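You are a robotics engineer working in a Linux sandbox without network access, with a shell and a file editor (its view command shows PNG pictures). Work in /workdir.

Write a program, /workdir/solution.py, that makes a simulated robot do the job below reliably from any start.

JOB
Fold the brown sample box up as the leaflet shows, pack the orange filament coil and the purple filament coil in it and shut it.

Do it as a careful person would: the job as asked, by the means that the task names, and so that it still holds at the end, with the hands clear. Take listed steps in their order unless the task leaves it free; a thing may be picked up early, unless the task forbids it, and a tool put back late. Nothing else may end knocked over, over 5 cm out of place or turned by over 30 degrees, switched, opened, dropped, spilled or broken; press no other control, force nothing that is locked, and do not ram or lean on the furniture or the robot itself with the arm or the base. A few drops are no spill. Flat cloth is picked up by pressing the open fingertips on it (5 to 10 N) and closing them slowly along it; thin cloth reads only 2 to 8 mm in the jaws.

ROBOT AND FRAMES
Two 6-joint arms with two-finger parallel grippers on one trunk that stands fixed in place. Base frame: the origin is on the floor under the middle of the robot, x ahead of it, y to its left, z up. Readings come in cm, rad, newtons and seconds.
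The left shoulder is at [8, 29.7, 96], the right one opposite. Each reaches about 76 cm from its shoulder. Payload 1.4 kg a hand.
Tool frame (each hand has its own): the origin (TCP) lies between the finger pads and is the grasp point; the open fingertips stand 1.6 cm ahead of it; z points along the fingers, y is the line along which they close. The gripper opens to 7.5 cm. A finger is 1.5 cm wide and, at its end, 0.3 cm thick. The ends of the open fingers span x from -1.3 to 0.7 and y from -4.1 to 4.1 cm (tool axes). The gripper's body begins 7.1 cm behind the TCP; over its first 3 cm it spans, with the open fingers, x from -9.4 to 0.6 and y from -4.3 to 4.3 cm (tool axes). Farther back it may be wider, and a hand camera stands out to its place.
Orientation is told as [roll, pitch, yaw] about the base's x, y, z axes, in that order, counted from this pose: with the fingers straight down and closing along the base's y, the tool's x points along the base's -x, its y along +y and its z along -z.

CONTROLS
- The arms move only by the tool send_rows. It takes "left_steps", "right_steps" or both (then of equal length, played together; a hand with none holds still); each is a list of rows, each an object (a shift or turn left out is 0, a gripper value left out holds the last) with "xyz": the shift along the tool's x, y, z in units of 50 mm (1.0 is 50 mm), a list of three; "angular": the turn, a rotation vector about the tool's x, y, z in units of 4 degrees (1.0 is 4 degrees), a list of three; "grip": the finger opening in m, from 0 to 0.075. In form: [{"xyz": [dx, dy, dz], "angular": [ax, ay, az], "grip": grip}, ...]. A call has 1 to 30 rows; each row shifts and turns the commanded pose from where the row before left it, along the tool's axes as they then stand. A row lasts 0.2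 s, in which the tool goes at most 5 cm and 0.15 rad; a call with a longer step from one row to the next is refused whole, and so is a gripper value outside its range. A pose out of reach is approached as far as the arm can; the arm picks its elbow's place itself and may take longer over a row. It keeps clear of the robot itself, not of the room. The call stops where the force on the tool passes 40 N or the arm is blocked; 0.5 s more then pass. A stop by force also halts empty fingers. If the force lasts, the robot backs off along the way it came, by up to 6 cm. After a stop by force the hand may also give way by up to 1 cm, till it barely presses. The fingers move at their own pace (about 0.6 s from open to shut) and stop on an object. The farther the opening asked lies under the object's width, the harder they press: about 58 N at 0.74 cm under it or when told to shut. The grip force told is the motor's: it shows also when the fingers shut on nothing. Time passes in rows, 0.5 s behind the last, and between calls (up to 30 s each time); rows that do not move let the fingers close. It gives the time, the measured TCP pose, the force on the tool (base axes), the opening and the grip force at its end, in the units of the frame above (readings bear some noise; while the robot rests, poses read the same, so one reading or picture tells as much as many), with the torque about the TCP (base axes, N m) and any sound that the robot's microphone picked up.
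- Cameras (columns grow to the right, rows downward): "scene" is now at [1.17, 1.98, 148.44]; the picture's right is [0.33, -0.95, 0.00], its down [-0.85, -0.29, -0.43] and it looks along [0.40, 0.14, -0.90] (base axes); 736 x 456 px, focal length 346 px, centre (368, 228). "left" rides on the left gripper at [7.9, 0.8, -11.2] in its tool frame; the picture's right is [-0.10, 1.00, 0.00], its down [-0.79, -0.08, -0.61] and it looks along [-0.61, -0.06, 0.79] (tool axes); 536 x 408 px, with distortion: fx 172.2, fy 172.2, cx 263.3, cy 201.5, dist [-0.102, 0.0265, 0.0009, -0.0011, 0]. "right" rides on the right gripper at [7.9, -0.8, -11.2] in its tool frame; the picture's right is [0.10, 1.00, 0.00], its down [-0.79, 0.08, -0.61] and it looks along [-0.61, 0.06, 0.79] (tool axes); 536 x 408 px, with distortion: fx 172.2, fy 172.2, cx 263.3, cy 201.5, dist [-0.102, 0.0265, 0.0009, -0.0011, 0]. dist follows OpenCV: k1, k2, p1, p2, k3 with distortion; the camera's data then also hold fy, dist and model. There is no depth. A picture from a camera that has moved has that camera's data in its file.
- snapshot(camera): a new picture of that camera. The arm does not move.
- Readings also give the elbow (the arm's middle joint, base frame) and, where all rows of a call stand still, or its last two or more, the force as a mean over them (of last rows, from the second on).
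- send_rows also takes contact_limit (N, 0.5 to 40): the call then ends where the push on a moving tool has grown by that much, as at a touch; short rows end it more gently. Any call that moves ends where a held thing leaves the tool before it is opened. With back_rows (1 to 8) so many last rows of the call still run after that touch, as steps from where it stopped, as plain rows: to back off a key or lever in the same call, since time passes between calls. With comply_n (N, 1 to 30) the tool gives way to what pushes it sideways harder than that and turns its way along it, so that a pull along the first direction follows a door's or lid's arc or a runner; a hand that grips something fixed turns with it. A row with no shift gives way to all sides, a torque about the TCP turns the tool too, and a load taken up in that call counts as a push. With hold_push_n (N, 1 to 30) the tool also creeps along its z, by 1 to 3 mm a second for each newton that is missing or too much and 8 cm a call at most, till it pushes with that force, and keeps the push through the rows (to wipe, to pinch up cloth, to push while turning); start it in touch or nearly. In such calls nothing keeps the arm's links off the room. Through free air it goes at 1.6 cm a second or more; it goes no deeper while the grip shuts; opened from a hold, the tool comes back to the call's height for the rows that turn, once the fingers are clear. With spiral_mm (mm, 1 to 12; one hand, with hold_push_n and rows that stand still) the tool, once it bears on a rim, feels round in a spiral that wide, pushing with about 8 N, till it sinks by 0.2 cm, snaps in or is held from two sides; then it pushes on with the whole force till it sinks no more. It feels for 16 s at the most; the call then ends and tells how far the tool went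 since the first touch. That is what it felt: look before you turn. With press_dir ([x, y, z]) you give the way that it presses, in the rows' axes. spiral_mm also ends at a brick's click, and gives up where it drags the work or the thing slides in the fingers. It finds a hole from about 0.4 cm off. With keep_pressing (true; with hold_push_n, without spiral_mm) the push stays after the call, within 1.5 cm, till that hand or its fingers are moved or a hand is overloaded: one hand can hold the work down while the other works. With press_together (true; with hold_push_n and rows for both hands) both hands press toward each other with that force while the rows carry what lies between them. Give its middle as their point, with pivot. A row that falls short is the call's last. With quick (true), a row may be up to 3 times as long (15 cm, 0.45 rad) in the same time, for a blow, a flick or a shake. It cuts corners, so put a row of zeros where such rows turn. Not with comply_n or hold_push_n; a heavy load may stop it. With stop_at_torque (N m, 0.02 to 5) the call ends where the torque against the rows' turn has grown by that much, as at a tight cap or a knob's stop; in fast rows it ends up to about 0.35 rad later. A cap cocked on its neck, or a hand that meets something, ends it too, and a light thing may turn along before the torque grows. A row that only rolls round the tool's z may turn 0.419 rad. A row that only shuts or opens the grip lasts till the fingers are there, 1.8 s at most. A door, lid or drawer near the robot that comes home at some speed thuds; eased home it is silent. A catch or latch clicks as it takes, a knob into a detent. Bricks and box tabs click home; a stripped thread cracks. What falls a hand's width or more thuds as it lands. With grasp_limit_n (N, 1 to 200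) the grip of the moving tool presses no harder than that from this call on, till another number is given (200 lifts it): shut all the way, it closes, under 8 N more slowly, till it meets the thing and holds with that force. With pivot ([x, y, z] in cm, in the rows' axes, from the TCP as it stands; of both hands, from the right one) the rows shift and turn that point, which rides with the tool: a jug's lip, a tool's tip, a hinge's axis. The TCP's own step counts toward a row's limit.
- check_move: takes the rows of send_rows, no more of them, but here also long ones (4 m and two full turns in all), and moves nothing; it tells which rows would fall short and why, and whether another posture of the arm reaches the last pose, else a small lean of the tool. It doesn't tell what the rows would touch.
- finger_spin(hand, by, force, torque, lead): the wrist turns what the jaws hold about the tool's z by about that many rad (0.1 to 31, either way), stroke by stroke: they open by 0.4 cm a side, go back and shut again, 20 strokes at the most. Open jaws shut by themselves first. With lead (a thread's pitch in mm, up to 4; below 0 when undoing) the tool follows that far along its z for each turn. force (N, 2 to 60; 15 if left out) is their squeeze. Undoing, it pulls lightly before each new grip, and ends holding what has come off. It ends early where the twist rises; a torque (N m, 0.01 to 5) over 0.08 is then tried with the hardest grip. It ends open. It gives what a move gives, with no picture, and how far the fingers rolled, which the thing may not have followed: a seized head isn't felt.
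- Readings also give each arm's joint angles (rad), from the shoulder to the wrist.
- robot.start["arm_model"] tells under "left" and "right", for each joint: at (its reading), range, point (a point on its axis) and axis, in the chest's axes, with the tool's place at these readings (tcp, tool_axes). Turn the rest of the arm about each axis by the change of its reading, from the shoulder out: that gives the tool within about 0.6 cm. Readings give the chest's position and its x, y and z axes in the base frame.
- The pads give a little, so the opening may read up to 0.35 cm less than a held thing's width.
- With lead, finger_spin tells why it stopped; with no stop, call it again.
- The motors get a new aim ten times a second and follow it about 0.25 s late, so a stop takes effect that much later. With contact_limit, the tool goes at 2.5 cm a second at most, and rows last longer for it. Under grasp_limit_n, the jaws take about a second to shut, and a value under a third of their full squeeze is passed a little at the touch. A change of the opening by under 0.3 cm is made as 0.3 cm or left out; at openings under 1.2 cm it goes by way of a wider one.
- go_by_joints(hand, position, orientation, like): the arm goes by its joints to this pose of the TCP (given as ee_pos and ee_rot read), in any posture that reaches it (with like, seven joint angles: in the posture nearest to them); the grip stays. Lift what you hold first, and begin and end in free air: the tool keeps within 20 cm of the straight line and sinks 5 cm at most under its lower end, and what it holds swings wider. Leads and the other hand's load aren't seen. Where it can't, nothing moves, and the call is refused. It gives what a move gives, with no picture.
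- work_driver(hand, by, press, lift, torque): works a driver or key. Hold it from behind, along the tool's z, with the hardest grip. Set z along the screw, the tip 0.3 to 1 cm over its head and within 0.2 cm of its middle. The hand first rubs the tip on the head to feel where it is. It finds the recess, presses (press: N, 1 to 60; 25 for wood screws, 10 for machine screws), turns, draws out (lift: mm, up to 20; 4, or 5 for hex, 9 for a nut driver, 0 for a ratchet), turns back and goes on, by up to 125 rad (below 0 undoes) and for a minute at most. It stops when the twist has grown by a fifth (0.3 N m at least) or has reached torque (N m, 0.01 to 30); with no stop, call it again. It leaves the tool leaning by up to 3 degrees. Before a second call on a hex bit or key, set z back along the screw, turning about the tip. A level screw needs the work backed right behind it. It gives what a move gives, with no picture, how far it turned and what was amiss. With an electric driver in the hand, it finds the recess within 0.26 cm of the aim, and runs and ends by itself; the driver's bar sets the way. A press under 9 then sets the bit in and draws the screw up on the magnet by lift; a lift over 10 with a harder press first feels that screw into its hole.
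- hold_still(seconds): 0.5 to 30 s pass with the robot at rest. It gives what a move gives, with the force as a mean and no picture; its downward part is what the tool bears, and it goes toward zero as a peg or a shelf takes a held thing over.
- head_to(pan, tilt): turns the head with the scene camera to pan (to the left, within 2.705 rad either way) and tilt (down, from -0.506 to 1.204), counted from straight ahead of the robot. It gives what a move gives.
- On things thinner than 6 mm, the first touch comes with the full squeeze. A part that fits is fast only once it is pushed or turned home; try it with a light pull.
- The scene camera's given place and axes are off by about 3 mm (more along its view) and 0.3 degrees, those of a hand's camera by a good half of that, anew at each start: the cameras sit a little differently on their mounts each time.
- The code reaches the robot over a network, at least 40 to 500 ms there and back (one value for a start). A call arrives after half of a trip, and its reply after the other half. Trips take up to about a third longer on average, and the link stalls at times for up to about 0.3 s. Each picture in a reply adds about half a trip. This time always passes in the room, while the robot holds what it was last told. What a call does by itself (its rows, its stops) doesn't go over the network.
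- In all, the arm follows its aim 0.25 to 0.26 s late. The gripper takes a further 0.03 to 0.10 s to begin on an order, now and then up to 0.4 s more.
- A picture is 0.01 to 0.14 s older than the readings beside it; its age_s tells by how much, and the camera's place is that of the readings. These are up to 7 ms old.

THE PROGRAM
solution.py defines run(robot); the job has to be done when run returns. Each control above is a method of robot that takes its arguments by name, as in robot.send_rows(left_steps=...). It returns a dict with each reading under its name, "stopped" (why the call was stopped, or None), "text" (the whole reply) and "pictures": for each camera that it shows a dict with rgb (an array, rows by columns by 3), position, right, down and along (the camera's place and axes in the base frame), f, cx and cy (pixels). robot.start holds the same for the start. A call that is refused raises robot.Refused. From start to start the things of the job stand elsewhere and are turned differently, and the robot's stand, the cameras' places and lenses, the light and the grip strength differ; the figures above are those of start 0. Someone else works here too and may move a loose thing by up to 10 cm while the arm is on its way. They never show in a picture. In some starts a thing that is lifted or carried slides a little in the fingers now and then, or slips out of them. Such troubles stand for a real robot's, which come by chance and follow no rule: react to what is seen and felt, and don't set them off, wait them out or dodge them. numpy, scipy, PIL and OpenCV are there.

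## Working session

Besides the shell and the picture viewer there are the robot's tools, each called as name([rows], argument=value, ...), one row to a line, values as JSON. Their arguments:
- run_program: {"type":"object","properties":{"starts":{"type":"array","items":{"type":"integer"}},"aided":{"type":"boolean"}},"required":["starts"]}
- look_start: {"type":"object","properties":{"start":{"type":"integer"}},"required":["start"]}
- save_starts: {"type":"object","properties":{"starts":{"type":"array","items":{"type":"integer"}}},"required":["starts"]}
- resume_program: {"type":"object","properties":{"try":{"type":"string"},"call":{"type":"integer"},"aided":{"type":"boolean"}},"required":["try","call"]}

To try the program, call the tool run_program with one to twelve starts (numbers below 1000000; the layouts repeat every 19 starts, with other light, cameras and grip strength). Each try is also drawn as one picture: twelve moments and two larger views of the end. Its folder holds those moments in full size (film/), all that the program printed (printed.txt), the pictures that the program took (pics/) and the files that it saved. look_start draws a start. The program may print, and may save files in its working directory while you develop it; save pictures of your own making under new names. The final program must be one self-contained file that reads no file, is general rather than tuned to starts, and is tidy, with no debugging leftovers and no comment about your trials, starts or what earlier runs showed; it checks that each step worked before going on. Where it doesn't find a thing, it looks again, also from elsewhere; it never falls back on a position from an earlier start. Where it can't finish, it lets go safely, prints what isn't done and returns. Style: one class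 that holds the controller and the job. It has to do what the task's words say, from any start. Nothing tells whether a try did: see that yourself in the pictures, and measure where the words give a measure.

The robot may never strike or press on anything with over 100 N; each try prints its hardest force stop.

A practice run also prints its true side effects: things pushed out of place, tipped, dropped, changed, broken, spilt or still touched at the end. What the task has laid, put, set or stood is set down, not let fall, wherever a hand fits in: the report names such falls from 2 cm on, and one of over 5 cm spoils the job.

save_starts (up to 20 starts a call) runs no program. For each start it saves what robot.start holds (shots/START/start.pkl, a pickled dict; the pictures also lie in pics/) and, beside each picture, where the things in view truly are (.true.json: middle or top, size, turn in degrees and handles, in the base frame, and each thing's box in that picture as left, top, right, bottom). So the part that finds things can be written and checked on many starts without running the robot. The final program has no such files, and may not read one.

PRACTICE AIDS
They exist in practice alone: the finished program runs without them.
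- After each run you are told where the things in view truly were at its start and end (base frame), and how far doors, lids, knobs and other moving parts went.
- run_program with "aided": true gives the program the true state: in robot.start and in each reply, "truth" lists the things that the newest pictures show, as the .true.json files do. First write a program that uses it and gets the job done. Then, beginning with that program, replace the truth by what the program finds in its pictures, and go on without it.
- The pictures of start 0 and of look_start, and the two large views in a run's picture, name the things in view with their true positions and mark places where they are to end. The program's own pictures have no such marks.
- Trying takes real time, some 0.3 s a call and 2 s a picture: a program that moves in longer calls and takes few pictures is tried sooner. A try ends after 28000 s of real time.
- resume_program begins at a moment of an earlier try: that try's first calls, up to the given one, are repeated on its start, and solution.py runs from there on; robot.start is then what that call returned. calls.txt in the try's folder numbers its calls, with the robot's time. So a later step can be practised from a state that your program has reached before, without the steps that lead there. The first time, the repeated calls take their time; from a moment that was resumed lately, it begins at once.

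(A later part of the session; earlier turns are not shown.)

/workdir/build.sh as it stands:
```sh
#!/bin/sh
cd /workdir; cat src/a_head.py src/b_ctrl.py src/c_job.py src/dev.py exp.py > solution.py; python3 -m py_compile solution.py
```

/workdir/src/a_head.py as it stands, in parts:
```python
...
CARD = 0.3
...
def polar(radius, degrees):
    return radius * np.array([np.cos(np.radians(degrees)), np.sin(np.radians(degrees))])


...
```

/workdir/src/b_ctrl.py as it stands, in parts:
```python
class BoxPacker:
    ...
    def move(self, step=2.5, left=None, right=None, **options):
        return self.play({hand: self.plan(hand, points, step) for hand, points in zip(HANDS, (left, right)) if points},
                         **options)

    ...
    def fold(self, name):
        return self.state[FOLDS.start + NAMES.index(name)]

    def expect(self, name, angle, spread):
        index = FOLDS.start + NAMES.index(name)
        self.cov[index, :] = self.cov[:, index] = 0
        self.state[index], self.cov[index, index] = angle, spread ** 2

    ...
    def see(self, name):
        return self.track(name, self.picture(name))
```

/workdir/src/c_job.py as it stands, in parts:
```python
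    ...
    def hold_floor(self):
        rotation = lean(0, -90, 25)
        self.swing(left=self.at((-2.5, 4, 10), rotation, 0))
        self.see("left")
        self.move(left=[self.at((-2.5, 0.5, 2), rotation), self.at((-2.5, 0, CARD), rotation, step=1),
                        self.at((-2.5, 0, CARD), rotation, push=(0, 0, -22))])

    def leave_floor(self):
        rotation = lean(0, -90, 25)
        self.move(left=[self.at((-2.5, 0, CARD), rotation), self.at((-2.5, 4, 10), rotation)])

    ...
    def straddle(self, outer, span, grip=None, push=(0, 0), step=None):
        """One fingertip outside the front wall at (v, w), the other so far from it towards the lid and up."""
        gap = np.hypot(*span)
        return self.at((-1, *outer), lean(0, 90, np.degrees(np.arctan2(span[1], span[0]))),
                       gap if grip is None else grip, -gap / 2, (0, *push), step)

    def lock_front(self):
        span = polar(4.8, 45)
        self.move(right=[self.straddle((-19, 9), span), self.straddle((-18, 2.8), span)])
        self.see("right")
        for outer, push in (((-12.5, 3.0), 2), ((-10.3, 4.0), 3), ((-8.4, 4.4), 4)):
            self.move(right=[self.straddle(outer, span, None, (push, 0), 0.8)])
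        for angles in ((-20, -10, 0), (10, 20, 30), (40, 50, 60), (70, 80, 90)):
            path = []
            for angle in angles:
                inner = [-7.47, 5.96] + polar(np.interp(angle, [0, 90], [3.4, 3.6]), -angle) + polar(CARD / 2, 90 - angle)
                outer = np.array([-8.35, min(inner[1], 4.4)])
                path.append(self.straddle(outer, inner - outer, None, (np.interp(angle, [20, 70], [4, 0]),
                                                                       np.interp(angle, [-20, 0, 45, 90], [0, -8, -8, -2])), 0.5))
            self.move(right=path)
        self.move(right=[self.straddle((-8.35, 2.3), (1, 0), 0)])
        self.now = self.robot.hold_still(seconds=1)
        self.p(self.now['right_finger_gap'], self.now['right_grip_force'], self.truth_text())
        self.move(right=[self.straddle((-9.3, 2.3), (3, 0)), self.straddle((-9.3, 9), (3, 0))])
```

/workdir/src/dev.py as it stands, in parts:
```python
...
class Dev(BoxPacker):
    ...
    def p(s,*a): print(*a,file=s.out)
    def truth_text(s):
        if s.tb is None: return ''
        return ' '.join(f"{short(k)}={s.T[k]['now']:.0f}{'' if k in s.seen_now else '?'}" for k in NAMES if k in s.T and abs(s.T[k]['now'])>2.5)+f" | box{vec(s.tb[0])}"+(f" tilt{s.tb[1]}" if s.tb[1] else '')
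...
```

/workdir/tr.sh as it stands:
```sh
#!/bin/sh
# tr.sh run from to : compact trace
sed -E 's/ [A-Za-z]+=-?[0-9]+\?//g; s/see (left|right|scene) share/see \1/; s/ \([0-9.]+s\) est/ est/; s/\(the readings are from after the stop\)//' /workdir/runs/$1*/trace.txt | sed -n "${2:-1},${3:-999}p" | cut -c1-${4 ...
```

run_program(starts=[18,12], aided=true)

```text
start 18: the program ran to its end; ended at 326 s after 142 calls; force stops 0; side effects: none; picture: runs/020_start18/film.png
truly, at the start (base frame, cm): brown sample box middle [40.6, 9.7, 74.1], turned 4.0 degrees; orange filament coil middle [24.6, -18.2, 74.8], turned -127.0 degrees; brown sample box inside top [40.6, 9.9, 74.3], turned 4.0 degrees; purple filament coil middle [56.6, -15.0, 74.8], turned 155.0 degrees; brown sample box back wall middle [39.8, 20.8, 74.1], turned to -0.0 degrees (shut 90.0, open 0.0); brown sample box left back ear middle [29.3, 19.6, 74.1], turned to 0.0 degrees (shut 90.0, open 0.0); brown sample box left side middle [30.1, 8.9, 74.1], turned to -0.0 degrees (shut 90.0, open 0.0); brown sample box lid middle [38.9, 31.3, 74.1], turned to 0.0 degrees (shut 90.0, open 0.0); brown sample box left lid wing middle [29.5, 30.9, 74.1], turned to 0.0 degrees (shut 90.0, open 0.0); brown sample box right back ear middle [50.3, 21.3, 74.1], turned to 0.0 degrees (shut 90.0, open 0.0); brown sample box right side middle [51.2, 10.5, 74.1], turned to -0.0 degrees (shut 90.0, open 0.0); brown sample box front wall middle [41.5, -1.3, 74.1], turned to -0.0 degrees (shut 90.0, open 0.0); brown sample box left front ear middle [31.0, -1.8, 74.1], turned to -0.0 degrees (shut 90.0, open 0.0); brown sample box right lid wing middle [48.3, 32.4, 74.1], turned to 0.0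 degrees (shut 90.0, open 0.0); brown sample box wall top middle [41.7, -4.5, 74.1], turned to -0.0 degrees (shut 90.0, open 0.0); brown sample box right front ear middle [52.0, -0.2, 74.1], turned to -0.0 degrees (shut 90.0, open 0.0)
truly, at the end (base frame, cm): brown sample box middle [38.2, 7.2, 74.1], turned -1.0 degrees; orange filament coil middle [24.6, -18.2, 74.8], turned -127.0 degrees; brown sample box inside top [38.2, 7.4, 74.3], turned -1.0 degrees; purple filament coil middle [56.6, -15.0, 74.8], turned 155.0 degrees; brown sample box inner wall middle [38.1, -1.8, 81.7], turned to 77.9 degrees (shut 90.0, open 0.0); brown sample box wall top middle [38.1, -3.9, 79.6], turned to 1.6 degrees (shut 90.0, open 0.0); brown sample box front wall middle [38.1, -2.3, 76.7], turned to 61.5 degrees (shut 90.0, open 0.0); brown sample box left front ear middle [31.9, -0.6, 78.0], turned to 88.1 degrees (shut 90.0, open 0.0); brown sample box left back ear middle [32.1, 15.5, 78.0], turned to 82.2 degrees (shut 90.0, open 0.0); brown sample box left side middle [29.3, 7.3, 76.8], turned to 65.5 degrees (shut 90.0, open 0.0); brown sample box back wall middle [38.3, 18.3, 74.2], turned to 0.0 degrees (shut 90.0, open 0.0); brown sample box right front ear middle [48.4, -3.6, 75.3], turned to 0.2 degrees (shut 90.0, open 0.0); brown sample box right side middle [48.5, 7.1, 75.3], turned to 24.1 degrees (shut 90.0, open 0.0); brown sample box right back ear middle [48.6, 17.9, 75.3], turned to 0.3 degrees (shut 90.0, open 0.0); brown sample box lid middle [38.4, 28.9, 74.2], turned to -0.0 degrees (shut 90.0, open 0.0); brown sample box left lid wing middle [28.9, 29.3, 74.2], turned to 0.5 degrees (shut 90.0, open 0.0)
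truly, parts that move: brown sample box back wall turns from 90 (shut) to 0 (open) degrees: -0 at the start, -0.9 to 0.6 on the way, 0 at the end; brown sample box left back ear turns from 90 (shut) to 0 (open) degrees: 0 at the start, -7.8 to 147.9 on the way, 82.2 at the end; brown sample box left side turns from 90 (shut) to 0 (open) degrees: -0 at the start, -0 to 138.6 on the way, 65.5 at the end; brown sample box lid turns from 90 (shut) to 0 (open) degrees: 0 at the start, -0.2 to 0.3 on the way, -0 at the end; brown sample box left lid wing turns from 90 (shut) to 0 (open) degrees: 0 at the start, 0 to 0.5 on the way, 0.5 at the end; brown sample box right back ear turns from 90 (shut) to 0 (open) degrees: 0 at the start, 0 to 0.5 on the way, 0.3 at the end; brown sample box right side turns from 90 (shut) to 0 (open) degrees: -0 at the start, -0 to 68.1 on the way, 24.1 at the end; brown sample box front wall turns from 90 (shut) to 0 (open) degrees: -0 at the start, -0.2 to 107.9 on the way, 61.5 at the end

start 12: the program ran to its end; ended at 355 s after 151 calls; force stops 0; side effects: sample box inner is still touched; picture: runs/020_start12/film.png
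truly, at the start (base frame, cm): brown sample box middle [36.4, 14.1, 74.2], turned -5.0 degrees; orange filament coil middle [32.3, -21.4, 74.8], turned 78.0 degrees; brown sample box inside top [36.4, 14.3, 74.3], turned -5.0 degrees; purple filament coil middle [61.8, -16.3, 74.8], turned -154.0 degrees; brown sample box left side middle [25.9, 15.0, 74.2], turned to -0.0 degrees (shut 90.0, open 0.0); brown sample box left front ear middle [25.0, 4.3, 74.2], turned to 0.0 degrees (shut 90.0, open 0.0); brown sample box front wall middle [35.5, 3.1, 74.2], turned to 0.0 degrees (shut 90.0, open 0.0); brown sample box wall top middle [35.2, -0.1, 74.2], turned to -0.0 degrees (shut 90.0, open 0.0); brown sample box inner wall middle [35.0, -3.3, 74.2], turned to -0.0 degrees (shut 90.0, open 0.0); brown sample box left back ear middle [26.8, 25.7, 74.2], turned to -0.0 degrees (shut 90.0, open 0.0); brown sample box back wall middle [37.3, 25.2, 74.2], turned to -0.1 degrees (shut 90.0, open 0.0); brown sample box right side middle [46.9, 13.3, 74.2], turned to -0.0 degrees (shut 90.0, open 0.0); brown sample box right front ear middle [46.0, 2.5, 74.2], turned to 0.0 degrees (shut 90.0, open 0.0); brown sample box right back ear middle [47.8, 24.0, 74.2], turned to -0.0 degrees (shut 90.0, open 0.0); brown sample box lid middle [38.2, 35.7, 74.2], turned to 0.0 degrees (shut 90.0, open 0.0); brown sample box left lid wing middle [28.8, 36.8, 74.2], turned to -0.0 degrees (shut 90.0, open 0.0)
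truly, at the end (base frame, cm): brown sample box middle [38.5, 7.4, 74.1], turned 0.0 degrees; orange filament coil middle [32.3, -21.4, 74.8], turned 78.0 degrees; brown sample box inside top [38.5, 7.6, 74.3], turned 0.0 degrees; purple filament coil middle [61.8, -16.3, 74.8], turned -154.0 degrees; brown sample box inner wall middle [38.4, -1.3, 81.1], turned to 89.8 degrees (shut 90.0, open 0.0); brown sample box wall top middle [38.4, -3.8, 79.5], turned to 3.2 degrees (shut 90.0, open 0.0); brown sample box left front ear middle [33.0, -0.8, 77.6], turned to 81.3 degrees (shut 90.0, open 0.0); brown sample box front wall middle [38.4, -2.2, 76.7], turned to 60.1 degrees (shut 90.0, open 0.0); brown sample box left back ear middle [33.1, 16.1, 77.6], turned to 73.5 degrees (shut 90.0, open 0.0); brown sample box right front ear middle [43.8, -0.8, 77.6], turned to 82.4 degrees (shut 90.0, open 0.0); brown sample box left side middle [30.2, 7.5, 77.0], turned to 77.5 degrees (shut 90.0, open 0.0); brown sample box right back ear middle [43.9, 15.7, 77.6], turned to 81.4 degrees (shut 90.0, open 0.0); brown sample box back wall middle [38.6, 18.5, 74.2], turned to 0.1 degrees (shut 90.0, open 0.0); brown sample box right side middle [46.7, 7.4, 77.0], turned to 78.9 degrees (shut 90.0, open 0.0); brown sample box lid middle [38.7, 29.1, 74.2], turned to -0.1 degrees (shut 90.0, open 0.0); brown sample box left lid wing middle [29.3, 29.5, 74.2], turned to 0.3 degrees (shut 90.0, open 0.0)
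truly, parts that move: brown sample box left side turns from 90 (shut) to 0 (open) degrees: -0 at the start, -0 to 139 on the way, 77.5 at the end; brown sample box left front ear turns from 90 (shut) to 0 (open) degrees: 0 at the start, -8.8 to 145.2 on the way, 81.3 at the end; brown sample box front wall turns from 90 (shut) to 0 (open) degrees: 0 at the start, -0.2 to 95.7 on the way, 60.1 at the end; brown sample box wall top turns from 90 (shut) to 0 (open) degrees: -0 at the start, -2 to 14.9 on the way, 3.2 at the end; brown sample box inner wall turns from 90 (shut) to 0 (open) degrees: -0 at the start, -0.5 to 146.1 on the way, 89.8 at the end; brown sample box left back ear turns from 90 (shut) to 0 (open) degrees: -0 at the start, -8.8 to 148 on the way, 73.5 at the end; brown sample box back wall turns from 90 (shut) to 0 (open) degrees: -0.1 at the start, -0.6 to 0.3 on the way, 0.1 at the end; brown sample box right side turns from 90 (shut) to 0 (open) degrees: -0 at the start, -0 to 143.9 on the way, 78.9 at the end
```

```bash
cd /workdir; ./tr.sh 020_start12 1 999 190 | awk 'NR>44' ; echo; ./tr.sh 020_start18 20 75 190
```

```text
      pinched (7.5,2.8,0.4) (13.4,2.7,0.2) grip 11.6 T (0.17,0.37,0.03)
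#40 t=87 L(7.3,3.0,0.3) d(-0.8,0,-0.5) F(0,-2,23) g5.3 Sn=81 Sf=49 | box(36.8,16.1,-0.7)
      rolled (6.8,3.0,0) (10.7,3.0,3.5) grip 16.5 T (0.12,0.57,-0.09)
#41 t=91 L(6.7,3.0,5.5) d(0.5,-0.1,0) F(-6,2,0) g7.5 Sn=81 Sf=19 | box(36.8,16.1,-0.7)
#42 see left 0.61 est Sn=80 Sf=19 (36.7,16.3,-0.1) TRUE Sn=81 Sf=19 | box(36.8,16.1,-0.7)
#43 t=95 L(10.0,3.0,0.2) d(0.4,-0.4,0.2) F(3,-2,17) g5.5 Sn=81 Sf=21 | box(36.7,16.1,-0.9)
      pinched (7.6,2.7,0.4) (13.1,2.6,0.3) grip 7.6 T (0.09,0.48,0.09)
#44 t=98 L(7.3,3.0,0.3) d(-0.8,-0.1,-0.5) F(2,-1,22) g4.9 Sn=81 Sf=68 | box(36.6,16.1,-0.7)
      rolled (6.8,2.9,0) (10.4,2.9,3.3) grip 11.9 T (-0.07,0.40,-0.12)
#45 t=102 L(6.7,3.0,5.5) d(0.5,-0.2,0) F(-5,1,0) g7.5 Sn=81 Sf=32 | box(36.6,16.1,-0.7)
#46 see left 0.68 est Sn=80 Sf=31 (36.4,16.3,-0.5) TRUE Sn=81 Sf=32 | box(36.6,16.1,-0.7)
#47 t=106 L(7.5,3.0,3.5) d(0.3,-0.4,0.2) F(6,-1,4) g0.5 Sn=80 Sf=84 | box(36.2,16.3,-1.6)
      clamped (7.8,2.6,3.8) (8.2,2.6,3.8) grip 7.0 T (0.09,0.28,-0.12)
#48 t=108 L(5.3,3.0,2.6) d(-0.5,-0.1,-0.2) F(-1,-1,8) g0.2 Sn=80 Sf=130 | box(36.2,16.2,-0.7)
      clamp rolled (4.8,2.9,2.5) (5.0,2.9,2.6) grip 50.9 T (0.07,0.18,-0.05)
#50 t=114 L(4.3,3.0,7.0) d(-0.2,0,-0.2) F(0,2,-1) g7.5 Sn=80 Sf=72 | box(37.5,15.8,-0.4)
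#51 see left 0.62 est Sn=80 Sf=70 (37.3,15.9,-0.4) TRUE Sn=80 Sf=72 | box(37.5,15.8,-0.4)
#52 t=120 L(2.9,3.0,0.4) d(-0.9,0.2,-0.5) F(6,0,18) g4.1 Sn=80 Sf=124 | box(37.6,15.8,-0.4)
      anchored behind 4.8 roll 35 radius 2.7 (2.0,3.2,0) (5.5,3.2,2.1) grip 0.1 T (0.11,0.30,-0.16)
#53 t=121 L(4.2,3.0,1.1) d(-0.5,0.4,-0.2) F(0,1,19) g3.0 Sn=80 Sf=141 EfF=-7 EfB=-7 | box(37.5,15.8,-0.4)
      pressed (2.4,3.4,0.3) (5.0,3.4,1.5) grip 5.3 T (0.17,-0.64,0.03)
#55 t=127 L(2.9,3.0,7.3) d(0.1,-0.1,-0.1) F(-1,0,-3) g7.5 Sn=80 Sf=82 | box(37.5,15.8,-0.4)
#56 see left 0.57 est Sn=80 Sf=81 (37.5,16.0,-0.1) TRUE Sn=80 Sf=82 | box(37.5,15.8,-0.4)
#57 t=128 L(4.7,3.0,9.0) d(0.1,-0.2,0) F(-7,3,1) g7.5 Sn=80 Sf=82 | box(37.5,15.8,-0.4)
#58 t=134 L(-2.0,-16.5,8.9) d(-0.3,0.3,0.2) F(-7,6,-1) g7.5 Sn=80 Sf=82 | box(37.5,15.8,-0.4)
#59 t=135 L(-2.0,-12.8,4.0) d(-0.3,0.3,0) F(1,1,1) g7.5 Sn=80 Sf=82 | box(37.5,15.8,-0.4)
#60 see left 0.62 est Sn=80 Sf=81 (37.4,15.7,-0.1) TRUE Sn=80 Sf=82 | box(37.5,15.8,-0.4)
#61 t=138 L(-2.0,-17.0,0.2) d(0.5,-0.3,0.1) F(-3,3,16) g6.5 Sn=80 Sf=82 | box(37.5,15.6,-0.2)
      pinched (-1.5,-20.6,0.2) (-1.5,-14.1,0.4) grip 7.2 T (0.03,0.05,0.01)
#62 t=142 L(-2.0,-13.4,0.3) d(0.6,0.1,-0.3) F(-1,-5,17) g5.7 top=14 inner=34 Sn=80 Sf=82 | box(37.7,15.9,-0.7)
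      rolled (-1.4,-17.9,4.1) (-1.4,-13.6,0.3) grip 1.7 T (0.29,0.26,0.35)
#63 t=145 L(-2.0,-12.8,5.5) d(0.1,-0.5,0.1) F(-5,4,1) g7.5 inner=10 Sn=80 Sf=82 | box(37.7,16.0,-0.7)
#64 see left 0.71 est top=8 Sn=80 Sf=81 (37.4,15.8,-0.5) TRUE inner=10 Sn=80 Sf=82 | box(37.7,16.0,-0.7)
#65 t=148 L(-2.0,-17.0,0.2) d(0.6,-0.3,0.1) F(4,-3,17) g6.3 inner=11 Sn=80 Sf=82 | box(37.7,15.7,-0.5)
      pinched (-1.4,-20.5,0.2) (-1.4,-14.1,0.4) grip 7.6 T (0.09,0.12,-0.03)
#66 t=151 L(-2.0,-13.4,0.3) d(0.7,0.1,-0.3) F(-1,-4,16) g5.6 top=13 inner=46 Sn=80 Sf=82 | box(37.7,15.9,-0.4)
      rolled (-1.4,-17.9,4.0) (-1.3,-13.7,0.3) grip 0.0 T (0.26,0.20,0.24)
#67 t=155 L(-2.0,-12.8,5.5) d(-0.3,0,0.1) F(-7,6,0) g7.5 inner=18 Sn=80 Sf=82 | box(37.8,16.0,-0.5)
#68 see left 0.67 est top=16 Sn=80 Sf=81 (37.6,15.8,-0.4) TRUE inner=18 Sn=80 Sf=82 | box(37.8,16.0,-0.5)
#69 t=158 L(-2.0,-16.8,0.2) d(0.4,-0.3,0.1) F(1,1,16) g6.3 inner=18 Sn=80 Sf=81 | box(37.8,15.6,-0.4)
      pinched (-1.6,-20.3,0.1) (-1.7,-14.0,0.4) grip 8.1 T (0.17,0.15,0.02)
#70 t=162 L(-2.0,-13.4,0.3) d(0.5,0.1,-0.3) F(0,-6,16) g5.3 top=14 inner=56 Sn=80 Sf=81 | box(37.8,15.7,-0.4)
      rolled (-1.4,-17.7,3.9) (-1.5,-13.7,0.4) grip 0.1 T (0.28,0.30,0.33)
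#71 t=165 L(-2.0,-12.8,5.5) d(0,-0.2,0.1) F(-6,6,1) g7.5 inner=24 Sn=80 Sf=81 | box(37.8,15.7,-0.4)
#72 see left 0.68 est top=21 Sn=80 Sf=81 (37.6,15.5,-0.2) TRUE inner=24 Sn=80 Sf=81 | box(37.8,15.7,-0.4)
#73 t=169 L(-2.0,-16.6,0.2) d(0.6,-0.4,0.1) F(1,0,16) g6.0 inner=24 Sn=80 Sf=81 | box(37.9,15.4,-0.4)
      pinched (-1.4,-20.0,0.1) (-1.4,-14.0,0.4) grip 7.1 T (0.09,0.13,-0.03)
#74 t=172 L(-2.0,-13.4,0.3) d(0.5,0.3,-0.4) F(-1,-4,18) g5.2 top=15 inner=61 Sn=80 Sf=81 | box(37.9,15.5,0)
      rolled (-1.5,-17.4,3.6) (-1.5,-13.5,0.2) grip 0.0 T (0.33,0.21,0.26)
#75 t=176 L(-2.0,-12.8,5.5) d(0.2,-0.4,0.2) F(-5,5,1) g7.5 inner=27 Sn=80 Sf=81 | box(37.9,15.5,0)
#76 see left 0.65 est top=24 Sn=80 Sf=81 (37.6,15.3,-0.1) TRUE inner=27 Sn=80 Sf=81 | box(37.9,15.5,0)
#77 t=180 L(-2.0,-13.6,4.2) d(0.1,0,-0.7) F(6,-6,1) g0.2 top=12 inner=76 Sn=80 Sf=81 | box(37.4,16.4,-0.4)
      clamped (-1.9,-13.9,3.5) (-1.9,-13.6,3.5) grip 25.6 T (0.09,0.23,0.10)
#78 t=182 L(-2.0,-11.0,3.2) d(-0.2,0.6,-0.5) F(-1,0,6) g0.2 top=11 inner=116 Sn=80 Sf=81 | box(37.2,17.6,0.5)
      clamp rolled (-2.2,-10.6,2.9) (-2.2,-10.4,2.7) grip 25.5 T (0.19,0.07,0.20)
#80 t=188 L(-2.0,-10.7,7.7) d(-0.2,0.2,-0.5) F(0,-1,-3) g7.5 top=3 inner=64 Sn=80 Sf=81 | box(38.2,15.8,-0.9)
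#81 see left 0.64 est top=63 Sn=80 Sf=81 (38.0,15.6,-0.5) TRUE top=3 inner=64 Sn=80 Sf=81 | box(38.2,15.8,-0.9)
#82 t=193 L(-2.0,-9.9,0.4) d(0.2,0.7,-0.3) F(1,-4,24) g3.3 top=10 inner=129 Sn=80 Sf=81 | box(38.2,15.8,-0.9)
      anchored behind 3.8 roll 35 radius 2.2 (-1.9,-12.1,1.8) (-1.8,-9.3,0.2) grip 0.0 T (0.37,0.12,0.12)
#83 t=195 L(-2.0,-11.1,1.1) d(0.3,0.6,-0.3) F(-2,-1,21) g2.5 top=10 inner=146 Sn=80 Sf=81 | box(38.2,15.8,-0.9)
      pressed (-1.7,-11.7,1.3) (-1.7,-9.4,0.2) grip 0.0 T (-0.14,0,-0.13)
#85 t=201 L(-2.0,-10.0,7.9) d(-0.2,0,-0.3) F(1,1,-2) g7.5 top=3 inner=83 Sn=80 Sf=81 | box(38.2,15.8,-0.9)
#86 see left 0.65 est top=79 Sn=80 Sf=81 (37.9,15.6,-0.8) TRUE top=3 inner=83 Sn=80 Sf=81 | box(38.2,15.8,-0.9)
#87 t=202 L(-2.0,-10.8,9.0) d(0.1,-0.1,0.4) F(-5,4,0) g7.5 top=3 inner=83 Sn=80 Sf=81 | box(38.2,15.8,-0.9)
#88 t=208 L(9.1,12.2,9.0) d(-0.3,-0.1,0.3) F(-9,1,-1) g3.5 Sn=80 Sf=81 | box(38.2,15.8,-0.9)
#89 see left 0.69 est top=79 Sn=80 Sf=81 (38.1,15.7,-1.0) TRUE Sn=80 Sf=81 | box(38.2,15.8,-0.9)
#90 t=211 L(8.2,12.2,3.8) d(0.2,-0.1,-0.1) F(-2,0,6) g0.2 Sn=80 Sf=81 | box(38.2,15.8,-0.7)
#91 t=217 L(5.9,4.1,4.2) d(0.1,0.5,-0.2) F(-3,1,12) g0.2 top=3 inner=83 Sn=80 Sf=82 EfB=145 | box(38.4,15.6,0.7)
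#93 t=223 L(4.7,8.3,9.7) d(-0.1,0,-0.2) F(1,-1,-2) g3.0 Sn=80 Sf=77 EfB=82 | box(38.4,15.6,0.7)
#94 see left 0.68 est top=79 Sn=80 Sf=77 EfB=83 (38.5,15.5,0.8) TRUE Sn=80 Sf=77 EfB=82 | box(38.4,15.6,0.7)
#95 t=228 L(-9.5,11.2,9.0) d(0,-0.1,0.1) F(4,0,0) g3.5 inner=83 Sn=80 Sf=77 EfB=82 | box(38.4,15.6,0.7)
#96 see left 0.69 est top=79 Sn=80 Sf=77 EfB=83 (38.5,15.6,0.8) TRUE inner=83 Sn=80 Sf=77 EfB=82 | box(38.4,15.6,0.7)
#97 t=232 L(-8.3,11.2,3.8) d(-0.2,0.1,-0.3) F(2,0,5) g0.2 top=3 Sn=80 Sf=77 EfB=82 | box(38.6,15.5,0.5)
#98 t=237 L(-6.5,4.9,4.1) d(-0.2,-0.1,-0.2) F(3,-2,7) g0.2 top=3 inner=82 Sn=80 EnB=147 Sf=77 EfB=82 | box(38.4,15.6,0.4)
#100 t=244 L(-5.9,8.2,9.6) d(0,-0.1,0.1) F(-1,1,-3) g3.0 inner=82 Sn=82 EnB=74 Sf=77 EfB=82 | box(37.5,15.6,2.0)
#101 see left 0.71 est top=79 Sn=81 EnB=78 Sf=77 EfB=83 (37.5,15.5,2.1) TRUE inner=82 Sn=82 EnB=74 Sf=77 EfB=82 | box(37.5,15.6,2.0)
#102 t=248 L(-9.0,-11.3,9.0) d(-0.4,0.3,0) F(-3,4,-1) g3.5 top=3 inner=82 Sn=82 EnB=74 Sf=77 EfB=82 | box(37.5,15.6,2.0)
#103 see left 0.54 est top=79 Sn=81 EnB=78 Sf=77 EfB=83 (37.4,15.6,2.0) TRUE top=3 inner=82 Sn=82 EnB=74 Sf=77 EfB=82 | box(37.5,15.6,2.0)
#104 t=256 L(-8.2,-11.2,3.8) d(0.1,0,-0.2) F(-1,-1,8) g0.2 top=3 inner=82 Sn=81 EnB=74 Sf=77 EfB=82 | box(37.6,15.7,2.2)
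#105 t=261 L(-6.4,-4.9,4.1) d(0.2,0.1,-0.1) F(1,-3,7) g0.2 top=3 inner=82 Sn=80 EnF=144 EnB=74 Sf=77 EfB=82 | box(37.3,15.9,3.8)
#107 t=268 L(-5.7,-8.2,9.6) d(-0.2,0,-0.1) F(1,0,-3) g3.0 top=3 inner=82 Sn=81 EnF=81 EnB=74 Sf=77 EfB=82 | box(37.3,16.0,4.0)
#108 see left 0.66 est top=79 Sn=80 EnF=78 EnB=77 Sf=77 EfB=83 (37.2,15.9,3.7) TRUE top=3 inner=82 Sn=81 EnF=81 EnB=74 Sf=77 EfB=82 | box(37.3,16.0,4.0)
#109 t=273 L(9.8,-12.2,8.8) d(0,0.1,0.3) F(-9,5,-1) g3.5 MISS 0.5 top=3 inner=82 Sn=81 EnF=81 EnB=74 Sf=77 EfB=82 | box(37.3,16.0,4.0)
#110 see left 0.48 est top=79 Sn=80 EnF=78 EnB=77 Sf=77 EfB=83 (37.3,15.9,3.9) TRUE top=3 inner=82 Sn=81 EnF=81 EnB=74 Sf=77 EfB=82 | box(37.3,16.0,4.0)
#111 t=276 L(8.5,-12.2,3.8) d(0.2,0.1,-0.1) F(-7,3,6) g0.2 top=3 inner=82 Sn=81 EnF=81 EnB=74 Sf=76 EfB=82 | box(37.5,16.0,3.8)
#112 t=282 L(6.2,-4.1,4.3) d(0.3,-0.5,-0.2) F(0,-1,14) g0.2 top=3 inner=82 Sn=81 EnF=81 EnB=74 Sf=79 EfF=146 EfB=82 | box(37.6,16.2,2.5)
#114 t=288 L(5.3,-8.2,9.8) d(-0.6,0.1,-0.5) F(6,-3,-1) g3.0 MISS 0.6 top=3 inner=82 Sn=81 EnF=81 EnB=74 Sf=72 EfF=82 EfB=82 | box(37.7,16.2,2.5)
#115 see left 0.63 est top=79 Sn=80 EnF=79 EnB=77 Sf=73 EfF=81 EfB=82 (37.8,16.2,2.8) TRUE top=3 inner=82 Sn=81 EnF=81 EnB=74 Sf=72 EfF=82 EfB=82 | box(37.7,16.2,2.5)
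#116 t=293 L(-8.7,1.6,9.0) d(0,0,-0.1) F(4,-2,-1) g4.0 top=3 inner=82 Sn=81 EnF=81 EnB=74 Sf=72 EfF=82 EfB=82 | box(37.7,16.2,2.5)
#117 see left 0.70 est top=79 Sn=80 EnF=79 EnB=77 Sf=73 EfF=81 EfB=82 (37.8,16.1,2.5) TRUE top=3 inner=82 Sn=81 EnF=81 EnB=74 Sf=72 EfF=82 EfB=82 | box(37.7,16.2,2.5)
#118 t=296 L(-7.7,1.5,4.2) d(0.3,0.3,0.1) F(-4,1,1) g0.2 top=3 inner=82 Sn=89 EnF=81 EnB=74 Sf=72 EfF=82 EfB=82 | box(38.1,16.3,2.0)
#119 t=298 L(-7.7,1.5,4.2) d(0,0.3,0.1) F(-4,4,1) g0.2 top=3 inner=82 Sn=89 EnF=81 EnB=74 Sf=72 EfF=82 EfB=82 | box(38.3,7.3,0)
#120 t=299 L(-8.5,1.5,9.0) d(0.2,0.3,0.5) F(1,1,-2) g4.1 top=3 inner=82 Sn=82 EnF=81 EnB=74 Sf=72 EfF=82 EfB=82 | box(38.3,7.3,0)
#121 see left 0.68 est top=79 Sn=81 EnF=79 EnB=77 Sf=73 EfF=81 EfB=82 (38.2,7.2,-0.2) TRUE top=3 inner=82 Sn=82 EnF=81 EnB=74 Sf=72 EfF=82 EfB=82 | box(38.3,7.3,0)
#122 t=303 L(0,12.0,14.0) d(-0.3,0.6,0.1) F(-6,1,-0) g0.0 Sn=82 EnF=81 EnB=74 Sf=72 EfF=82 EfB=82 | box(38.3,7.3,0)
#123 t=305 R(-3.1,-18.1,12.0) d(-0.1,0.1,-0.3) F(-6,-3,-1) g7.5 top=3 inner=82 Sn=82 EnF=81 EnB=74 Sf=72 EfF=82 EfB=82 | box(38.3,7.3,0)
#124 see right 0.61 est top=79 Sn=81 EnF=79 EnB=77 Sf=73 EfF=82 EfB=82 (38.2,7.2,-0.2) TRUE top=3 inner=82 Sn=82 EnF=81 EnB=74 Sf=72 EfF=82 EfB=82 | box(38.3,7.3,0)
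#125 t=308 R(-3.1,-21.1,9.0) d(0.2,0,0) F(5,3,0) g7.5 top=3 inner=82 Sn=82 EnF=81 EnB=74 Sf=72 EfF=82 EfB=82 | box(38.3,7.3,0)
#126 see right 0.46 est top=79 Sn=81 EnF=79 EnB=77 Sf=73 EfF=82 EfB=82 (38.2,7.1,-0.2) TRUE top=3 inner=82 Sn=82 EnF=81 EnB=74 Sf=72 EfF=82 EfB=82 | box(38.3,7.3,0)
#127 t=312 R(-1.1,-15.7,10.0) d(0.2,0,-0.1) F(-3,-4,1) g4.5 top=3 inner=82 Sn=82 EnF=81 EnB=74 Sf=72 EfF=82 EfB=82 | box(38.3,7.3,0)
#128 see right 0.65 est top=79 Sn=81 EnF=79 EnB=77 Sf=73 EfF=82 EfB=82 (38.2,7.1,-0.1) TRUE top=3 inner=82 Sn=82 EnF=81 EnB=74 Sf=72 EfF=82 EfB=82 | box(38.3,7.3,0)
#129 t=315 L(-2.6,4.1,10.0) d(-0.1,0.1,-0.4) F(6,1,-1) g0.0 top=3 inner=82 Sn=82 EnF=81 EnB=74 Sf=72 EfF=82 EfB=82 | box(38.3,7.3,0)
#130 see left 0.73 est top=79 Sn=81 EnF=79 EnB=77 Sf=73 EfF=82 EfB=82 (38.2,7.1,-0.2) TRUE top=3 inner=82 Sn=82 EnF=81 EnB=74 Sf=72 EfF=82 EfB=82 | box(38.3,7.3,0)
#131 t=318 L(-2.5,0,0.3) d(-0.1,0.5,-0.1) F(-2,0,27) g0.0 top=3 inner=82 Sn=82 EnF=81 EnB=74 Sf=72 EfF=82 EfB=82 | box(38.3,7.3,0)
#132 t=321 R(-1.0,-13.9,4.2) d(-0.4,-0.2,-0.2) F(-4,-4,0) g0.2 inner=86 Sn=82 EnF=81 EnB=74 Sf=72 EfF=82 EfB=82 | box(38.3,7.3,0)
      clamped (-1.4,-14.2,4.0) (-1.4,-14.0,4.0) grip 51.0 T (0.11,0.01,0.12)
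   TEXT right hand OOR: row 14 (row 14: the arm would meet the other arm; short by 0.4 cm and 0.035 rad)
   TEXT the right forearm leant on something, up to 18 N
#133 t=324 R(-1.4,-10.8,8.0) d(0,0,0) F(-8,-11,-5) g0.2 front=42 top=3 inner=67 Sn=82 EnF=81 EnB=74 Sf=72 EfF=82 EfB=82 | box(38.5,7.5,-0.4)
   TEXT the right forearm leant on something, up to 18 N
   TEXT the right forearm leant on something, up to 17 N
#135 t=330 R(-1.0,-12.1,11.0) d(0.1,-0.6,-0.5) F(0,-1,-1) g4.5 front=20 top=3 inner=78 Sn=82 EnF=81 EnB=74 Sf=72 EfF=82 EfB=82 | box(38.5,7.5,-0.5)
#136 see right 0.53 est front=22 top=70 Sn=81 EnF=79 EnB=77 Sf=73 EfF=82 EfB=82 (38.2,7.1,-0.2) TRUE front=20 top=3 inner=78 Sn=82 EnF=81 EnB=74 Sf=72 EfF=82 EfB=82 | box(38.5,7.5,-0.5)
#137 t=333 R(-1.0,-18.0,2.8) d(-0.2,-0.4,-1.1) F(0,-2,1) g4.8 front=20 top=3 inner=78 Sn=82 EnF=81 EnB=74 Sf=72 EfF=82 EfB=82 | box(38.5,7.5,-0.5)
#138 see right 0.50 est front=21 top=71 Sn=81 EnF=79 EnB=77 Sf=73 EfF=82 EfB=82 (38.2,7.1,-0.3) TRUE front=20 top=3 inner=78 Sn=82 EnF=81 EnB=74 Sf=72 EfF=82 EfB=82 | box(38.5,7.5,-0.5)
#139 t=335 R(-1.0,-12.5,3.0) d(0.2,0.4,-0.2) F(-4,-3,2) g4.8 front=33 top=6 inner=109 Sn=82 EnF=81 EnB=74 Sf=72 EfF=82 EfB=82 | box(38.5,7.5,-0.5)
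#140 t=337 R(-1.0,-10.3,4.0) d(0.2,-0.3,-0.7) F(0,-6,-3) g4.9 front=46 top=5 inner=109 Sn=82 EnF=84 EnB=74 Sf=72 EfF=101 EfB=82 | box(38.5,7.5,-0.5)
#141 t=338 R(-1.0,-8.4,4.4) d(0.2,0.2,-0.5) F(-1,-5,-1) g4.8 front=84 inner=82 Sn=80 EnF=88 EnB=74 Sf=73 EfF=94 EfB=82 | box(38.5,7.5,-0.5)
#142 t=341 R(-1.0,-8.3,4.4) d(0.2,0.8,0.2) F(-4,-6,9) g4.6 front=95 top=4 inner=80 Sn=77 EnF=120 EnB=74 Sf=76 EfF=113 EfB=82 | box(38.5,7.5,-0.5)
#143 t=345 R(-1.0,-8.3,4.4) d(0.2,1.3,1.7) F(-5,-10,15) g3.9 front=96 top=7 inner=80 Sn=78 EnF=120 EnB=74 Sf=78 EfF=124 EfB=82 | box(38.5,7.5,-0.5)
#144 t=346 R(-1.0,-8.4,3.0) d(0.3,1.5,3.0) F(0,1,18) g3.5 front=95 inner=88 Sn=78 EnF=119 EnB=74 Sf=78 EfF=122 EfB=82 | box(38.5,7.5,-0.5)
#145 t=348 R(-1.0,-8.4,2.4) d(0.4,1.9,3.8) F(-1,-2,14) g2.9 front=95 inner=90 Sn=78 EnF=119 EnB=74 Sf=78 EfF=123 EfB=81 | box(38.5,7.5,-0.5)
#146 t=349 R(-1.0,-8.4,2.3) d(0.3,1.9,3.9) F(0,-1,12) g2.8 front=95 inner=91 Sn=79 EnF=119 EnB=74 Sf=79 EfF=123 EfB=81 | box(38.5,7.5,-0.5)
2.7 51.3 front=95 inner=92 Sn=79 EnF=119 EnB=74 Sf=79 EfF=123 EfB=81 | box(38.5,7.5,-0.5)
#148 t=352 R(-1.0,-9.3,9.0) d(-0.5,-0.8,-0.9) F(0,0,-3) g3.0 front=62 top=3 inner=91 Sn=78 EnF=82 EnB=74 Sf=79 EfF=83 EfB=81 | box(38.5,7.5,-0.5)
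#149 t=355 L(-2.5,4.0,10.0) d(0,-0.2,0) F(0,-2,-2) g0.0 front=60 top=3 inner=90 Sn=78 EnF=81 EnB=74 Sf=79 EfF=82 EfB=81 | box(38.5,7.4,-0.5)
#150 see right 0.43 est front=21 top=71 Sn=81 EnF=79 EnB=77 Sf=73 EfF=81 EfB=82 (38.2,7.1,-0.3) TRUE front=60 top=3 inner=90 Sn=78 EnF=81 EnB=74 Sf=79 EfF=82 EfB=81 | box(38.5,7.4,-0.5)
#151 see scene 0.64 est front=21 top=71 Sn=81 EnF=79 EnB=77 Sf=73 EfF=82 EfB=82 (38.2,7.1,-0.5) TRUE front=60 top=3 inner=90 Sn=78 EnF=81 EnB=74 Sf=79 EfF=82 EfB=81 | box(38.5,7.4,-0.5)

#18 see left 0.59 est Sn=25 (39.9,10.1,4.1) TRUE Sn=28 | box(39.7,10.1,3.6)
#19 t=38 L(-7.5,3.0,3.6) d(-0.3,0.1,-0.4) F(-4,2,2) g0.2 Sn=89 | box(39.8,10.2,3.5)
      clamped (-8.1,3.1,3.2) (-7.9,3.1,3.2) grip 37.9 T (-0.15,-0.22,0.07)
#20 t=40 L(-7.6,3.0,3.6) d(0.5,0,-0.1) F(2,-3,-1) g0.2 Sn=86 | box(38.8,16.0,-0.4) tilt1
#21 t=42 L(-5.3,3.0,2.6) d(0.7,-0.2,-0.3) F(-4,0,5) g0.2 Sn=128 | box(39.0,16.0,0)
      clamp rolled (-4.8,2.8,2.5) (-4.6,2.8,2.4) grip 38.0 T (0.25,-0.11,0.09)
#23 t=48 L(-4.3,3.0,7.0) d(-0.1,-0.1,0.2) F(-0,0,-2) g7.5 Sn=71 | box(37.3,16.3,-1.3)
#24 see left 0.61 est Sn=72 (36.9,16.5,-0.9) TRUE Sn=71 | box(37.3,16.3,-1.3)
#25 t=54 L(-2.7,3.0,0.4) d(0.2,-0.3,-0.5) F(-6,1,24) g4.2 Sn=118 | box(37.3,16.3,-1.3)
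      anchored behind 4.9 roll 35 radius 2.8 (-6.0,2.8,2.4) (-2.5,2.7,0) grip 0.1 T (0.10,-0.41,0.03)
#26 t=56 L(-4.1,3.0,1.1) d(0.2,-0.4,-0.3) F(2,-1,23) g3.1 Sn=137 EnF=-4 EnB=-4 | box(37.3,16.3,-1.4)
      pressed (-5.3,2.6,1.5) (-2.6,2.6,0.1) grip 2.5 T (0,0.30,-0.04)
#28 t=62 L(-2.8,3.0,7.3) d(0.1,-0.1,0) F(1,2,-3) g7.5 Sn=79 | box(37.3,16.3,-1.4)
#29 see left 0.61 est Sn=80 (36.6,16.5,-1.1) TRUE Sn=79 | box(37.3,16.3,-1.4)
#30 t=67 L(-1.9,3.0,0.4) d(0.4,-0.3,-0.5) F(-5,1,26) g4.8 Sn=118 | box(37.3,16.3,-1.1)
      anchored behind 5.7 roll 35 radius 3.3 (-5.6,2.8,2.7) (-1.6,2.7,0) grip 0.1 T (0.09,-0.50,0.02)
#31 t=69 L(-3.5,3.0,1.3) d(0.3,-0.3,-0.4) F(2,-1,23) g3.5 Sn=138 EnF=-6 EnB=-6 | box(37.3,16.3,-1.1)
      pressed (-4.8,2.7,1.7) (-1.7,2.7,0.1) grip 2.0 T (-0.02,0.27,-0.08)
#33 t=75 L(-2.0,3.0,7.3) d(0.1,0.1,0) F(0,0,-2) g7.5 Sn=81 | box(37.3,16.3,-1.3)
#34 see left 0.67 est Sn=82 (36.7,16.5,-1.2) TRUE Sn=81 | box(37.3,16.3,-1.3)
#35 t=76 L(-4.7,3.0,9.0) d(-0.5,0.5,-0.2) F(3,0,0) g7.5 Sn=81 | box(37.3,16.3,-1.3)
#36 t=79 L(10.4,3.0,8.9) d(-0.4,0.4,0.1) F(-8,2,-1) g7.5 Sn=81 | box(37.3,16.3,-1.3)
#37 t=80 L(6.7,3.0,4.0) d(-0.1,0.3,-0.3) F(0,0,1) g7.5 Sn=81 | box(37.3,16.3,-1.3)
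#38 see left 0.58 est Sn=82 (37.0,16.5,-1.1) TRUE Sn=81 | box(37.3,16.3,-1.3)
#39 t=84 L(10.2,3.0,0.2) d(0.2,-0.1,-0.1) F(-2,0,14) g5.8 Sn=81 | box(37.1,16.3,-1.4)
      pinched (7.6,2.9,0.1) (13.4,2.8,0) grip 8.9 T (0.10,0.34,0.05)
#40 t=87 L(7.3,3.0,0.3) d(-0.9,-0.1,-0.8) F(2,-1,20) g5.2 Sn=81 Sf=48 | box(36.9,16.3,-1.4)
      rolled (6.7,2.9,-0.3) (10.5,2.8,3.2) grip 10.6 T (0.12,0.41,-0.09)
#41 t=91 L(6.7,3.0,5.5) d(0.5,-0.1,-0.1) F(-6,1,0) g7.5 Sn=81 Sf=20 | box(36.9,16.3,-1.4)
#42 see left 0.55 est Sn=82 Sf=17 (36.3,16.7,-1.1) TRUE Sn=81 Sf=20 | box(36.9,16.3,-1.4)
#43 t=95 L(10.0,3.0,0.2) d(0.3,-0.3,-0.2) F(1,-1,14) g5.5 Sn=81 Sf=21 | box(36.5,16.3,-2.2)
      pinched (7.6,2.7,0.1) (13.1,2.7,-0.1) grip 8.0 T (0.11,0.43,0.12)
#44 t=98 L(7.3,3.0,0.3) d(-1.0,-0.3,-0.8) F(2,1,19) g5.0 Sn=81 Sf=68 | box(36.3,16.3,-1.6)
      rolled (6.6,2.7,-0.3) (10.3,2.8,3.0) grip 9.2 T (-0.08,0.33,-0.11)
#45 t=102 L(6.7,3.0,5.5) d(0.5,-0.2,0) F(-5,2,0) g7.5 Sn=81 Sf=31 | box(36.3,16.3,-1.6)
#46 see left 0.58 est Sn=81 Sf=29 (35.7,16.7,-1.4) TRUE Sn=81 Sf=31 | box(36.3,16.3,-1.6)
#47 t=106 L(7.5,3.0,3.5) d(-0.5,-0.3,-1.4) F(6,-2,-2) g0.0 Sn=81 Sf=23 | box(36.0,16.2,-3.8)
      clamped (7.1,2.7,2.2) (7.1,2.7,2.2) grip 39.0 T (0.03,0,-0.09)
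#48 t=108 L(5.3,3.0,2.6) d(-2.5,0.7,-2.0) F(1,0,2) g0.0 Sn=81 Sf=23 | box(36.0,16.2,-3.8)
      clamp rolled (3.0,3.7,0.7) (3.0,3.7,0.7) grip 38.4 T (0.04,0.10,-0.12)
#50 t=114 L(4.3,3.0,7.0) d(-0.5,0.1,-0.2) F(0,1,-3) g7.5 Sn=81 Sf=23 | box(36.0,16.2,-3.8)
#51 see left 0.52 est Sn=81 Sf=89 (35.8,16.3,-3.9) TRUE Sn=81 Sf=23 | box(36.0,16.2,-3.8)
#52 t=115 L(4.7,3.0,9.0) d(-0.4,0.3,-0.4) F(2,0,-3) g7.5 Sn=81 Sf=23 | box(36.0,16.2,-3.8)
#53 t=121 L(-2.0,-16.5,8.9) d(-0.4,0.5,0.2) F(-5,5,0) g7.5 Sn=81 Sf=23 | box(36.0,16.2,-3.8)
#54 t=122 L(-2.0,-12.8,4.0) d(-0.2,0.2,-0.3) F(1,-1,1) g7.5 Sn=81 Sf=23 | box(36.0,16.2,-3.8)
#55 see left 0.48 est Sn=81 Sf=89 (35.8,16.0,-3.8) TRUE Sn=81 Sf=23 | box(36.0,16.2,-3.8)
#56 t=125 L(-2.0,-17.0,0.2) d(0.7,-0.4,0) F(3,-2,15) g6.5 Sn=81 Sf=23 | box(36.0,15.8,-3.8)
      pinched (-1.3,-20.7,0) (-1.4,-14.2,0.2) grip 5.3 T (0.05,0.13,-0.06)
#57 t=128 L(-2.0,-13.4,0.3) d(0.7,-0.1,-0.4) F(0,-5,16) g5.5 top=8 inner=40 Sn=80 Sf=24 | box(36.2,16.1,-4.5)
      rolled (-1.4,-17.9,4.0) (-1.3,-13.9,0.2) grip 4.6 T (0.24,0.24,0.31)
#58 t=132 L(-2.0,-12.8,5.5) d(-0.2,-0.3,0) F(-5,4,-1) g7.5 inner=14 Sn=80 Sf=24 | box(36.4,16.3,-4.9)
#59 see left 0.59 est top=9 Sn=81 Sf=89 (35.7,16.2,-4.5) TRUE inner=14 Sn=80 Sf=24 | box(36.4,16.3,-4.9)
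#60 t=135 L(-2.0,-17.0,0.2) d(0.1,-0.3,-0.1) F(-3,3,16) g6.3 inner=16 Sn=80 Sf=24 | box(36.4,16.2,-4.9)
      pinched (-1.9,-20.4,0) (-1.9,-14.1,0.2) grip 2.5 T (0.32,0.05,-0.05)
#61 t=139 L(-2.0,-13.4,0.3) d(0.2,0,-0.4) F(0,-4,20) g5.6 top=10 inner=57 Sn=80 Sf=24 | box(36.4,16.3,-4.7)
      rolled (-1.8,-17.8,4.0) (-1.8,-13.8,0.2) grip 0.0 T (0.35,0.26,0.18)
```

```bash
cd /workdir; python3 - <<'E'
c=open('src/c_job.py').read()
c=c[:c.index("    def lock_front(self):")]
c+='''    def fold_inner(self):
        def astride(front, inner, radius, push=(0, 0), step=0.5):
            over = np.interp(inner, [50, 90], [0, 1])
            hinge = polar(6.49 - 0.68 * over, 180 - front) + [0.68 * over - 8.15, CARD / 2]
            tip = hinge + polar(radius, -inner) + polar(CARD / 2, 90 - inner)
            outer = polar(min(tip[1], 4.6), 180 - front) + [-8.3, 0]
            return self.straddle(outer, tip - outer, None, push, step)

        start = self.fold("front")
        self.move(right=[self.straddle((-16, 8), polar(6, 45)), self.straddle((-12.5, 4.6), polar(6, 45))])
        self.move(right=[astride(62, -32, 4), astride(70, -15, 4, (1, -1))])
        for point in self.PATH:
            self.move(right=[astride(*point)])
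        self.move(right=[self.straddle((-8.35, 2.3), (1, 0), 0)])
        self.now = self.robot.hold_still(seconds=1)
        self.p(self.now['right_finger_gap'], self.now['right_grip_force'], self.truth_text())
        self.move(right=[self.straddle((-9.3, 2.3), (3, 0)), self.straddle((-9.3, 9), (3, 0))])
'''
open('src/c_job.py','w').write(c)
E
cat > exp.py <<'E'
RESUME=('020_start12',149)
def experiment(d):
    d.expect('front',60,2); d.expect('top',3,2); d.expect('inner',90,2)
    d.hold_floor()
    d.PATH=[(76,0,4,(1,-2)),(78,15,4,(1,-6)),(84,30,4,(1,-9)),(88,45,4,(0,-9)),(90,60,4,(0,-8)),(90,75,3.8,(0,-5)),(90,90,3.6,(0,-2))]
    d.fold_inner(); d.leave_floor()
    d.see('right'); d.see('scene')
E
./build.sh
```

```text
(no output)
```

resume_program(try="020_start12", call=149, aided=true)

```text
start 12: the program ran to its end; ended at 385 s after 19 calls; force stops 0; side effects: sample box inner is still touched; picture: runs/021_start12/film.png
truly, at the start (base frame, cm): brown sample box middle [36.4, 14.1, 74.2], turned -5.0 degrees; orange filament coil middle [32.3, -21.4, 74.8], turned 78.0 degrees; brown sample box inside top [36.4, 14.3, 74.3], turned -5.0 degrees; purple filament coil middle [61.8, -16.3, 74.8], turned -154.0 degrees; brown sample box left side middle [25.9, 15.0, 74.2], turned to -0.0 degrees (shut 90.0, open 0.0); brown sample box left front ear middle [25.0, 4.3, 74.2], turned to 0.0 degrees (shut 90.0, open 0.0); brown sample box front wall middle [35.5, 3.1, 74.2], turned to 0.0 degrees (shut 90.0, open 0.0); brown sample box wall top middle [35.2, -0.1, 74.2], turned to -0.0 degrees (shut 90.0, open 0.0); brown sample box inner wall middle [35.0, -3.3, 74.2], turned to -0.0 degrees (shut 90.0, open 0.0);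 brown sample box left back ear middle [26.8, 25.7, 74.2], turned to -0.0 degrees (shut 90.0, open 0.0); brown sample box back wall middle [37.3, 25.2, 74.2], turned to -0.1 degrees (shut 90.0, open 0.0); brown sample box right side middle [46.9, 13.3, 74.2], turned to -0.0 degrees (shut 90.0, open 0.0); brown sample box right front ear middle [46.0, 2.5, 74.2], turned to 0.0 degrees (shut 90.0, open 0.0); brown sample box right back ear middle [47.8, 24.0, 74.2], turned to -0.0 degrees (shut 90.0, open 0.0); brown sample box lid middle [38.2, 35.7, 74.2], turned to 0.0 degrees (shut 90.0, open 0.0); brown sample box left lid wing middle [28.8, 36.8, 74.2], turned to -0.0 degrees (shut 90.0, open 0.0)
truly, at the end (base frame, cm): brown sample box middle [38.5, 7.4, 74.1], turned 0.0 degrees; orange filament coil middle [32.3, -21.4, 74.8], turned 78.0 degrees; brown sample box inside top [38.5, 7.6, 74.3], turned 0.0 degrees; purple filament coil middle [61.8, -16.3, 74.8], turned -154.0 degrees; brown sample box inner wall middle [38.5, -1.2, 81.2], turned to 91.7 degrees (shut 90.0, open 0.0); brown sample box wall top middle [38.4, -3.6, 79.6], turned to -0.3 degrees (shut 90.0, open 0.0); brown sample box left front ear middle [33.3, -0.7, 77.4], turned to 83.8 degrees (shut 90.0, open 0.0); brown sample box front wall middle [38.4, -2.1, 76.7], turned to 62.2 degrees (shut 90.0, open 0.0); brown sample box left back ear middle [33.3, 16.1, 77.4], turned to 73.5 degrees (shut 90.0, open 0.0); brown sample box right front ear middle [43.6, -0.7, 77.4], turned to 84.1 degrees (shut 90.0, open 0.0); brown sample box left side middle [30.5, 7.5, 77.0], turned to 81.9 degrees (shut 90.0, open 0.0); brown sample box right back ear middle [43.7, 15.6, 77.4], turned to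 81.4 degrees (shut 90.0, open 0.0); brown sample box back wall middle [38.6, 18.5, 74.2], turned to 0.0 degrees (shut 90.0, open 0.0); brown sample box right side middle [46.6, 7.3, 77.0], turned to 82.5 degrees (shut 90.0, open 0.0); brown sample box lid middle [38.7, 29.0, 74.2], turned to -0.0 degrees (shut 90.0, open 0.0); brown sample box left lid wing middle [29.3, 29.5, 74.2], turned to 0.3 degrees (shut 90.0, open 0.0)
truly, parts that move: brown sample box left side turns from 90 (shut) to 0 (open) degrees: -0 at the start, -0 to 139 on the way, 81.9 at the end; brown sample box left front ear turns from 90 (shut) to 0 (open) degrees: 0 at the start, -8.8 to 145.2 on the way, 83.8 at the end; brown sample box front wall turns from 90 (shut) to 0 (open) degrees: 0 at the start, -0.2 to 95.7 on the way, 62.2 at the end; brown sample box wall top turns from 90 (shut) to 0 (open) degrees: -0 at the start, -14.7 to 14.9 on the way, -0.3 at the end; brown sample box inner wall turns from 90 (shut) to 0 (open) degrees: -0 at the start, -0.5 to 146.1 on the way, 91.7 at the end; brown sample box left back ear turns from 90 (shut) to 0 (open) degrees: -0 at the start, -8.8 to 148 on the way, 73.5 at the end; brown sample box back wall turns from 90 (shut) to 0 (open) degrees: -0.1 at the start, -0.6 to 0.3 on the way, 0 at the end; brown sample box right side turns from 90 (shut) to 0 (open) degrees: -0 at the start, -0 to 143.9 on the way, 82.5 at the end
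```

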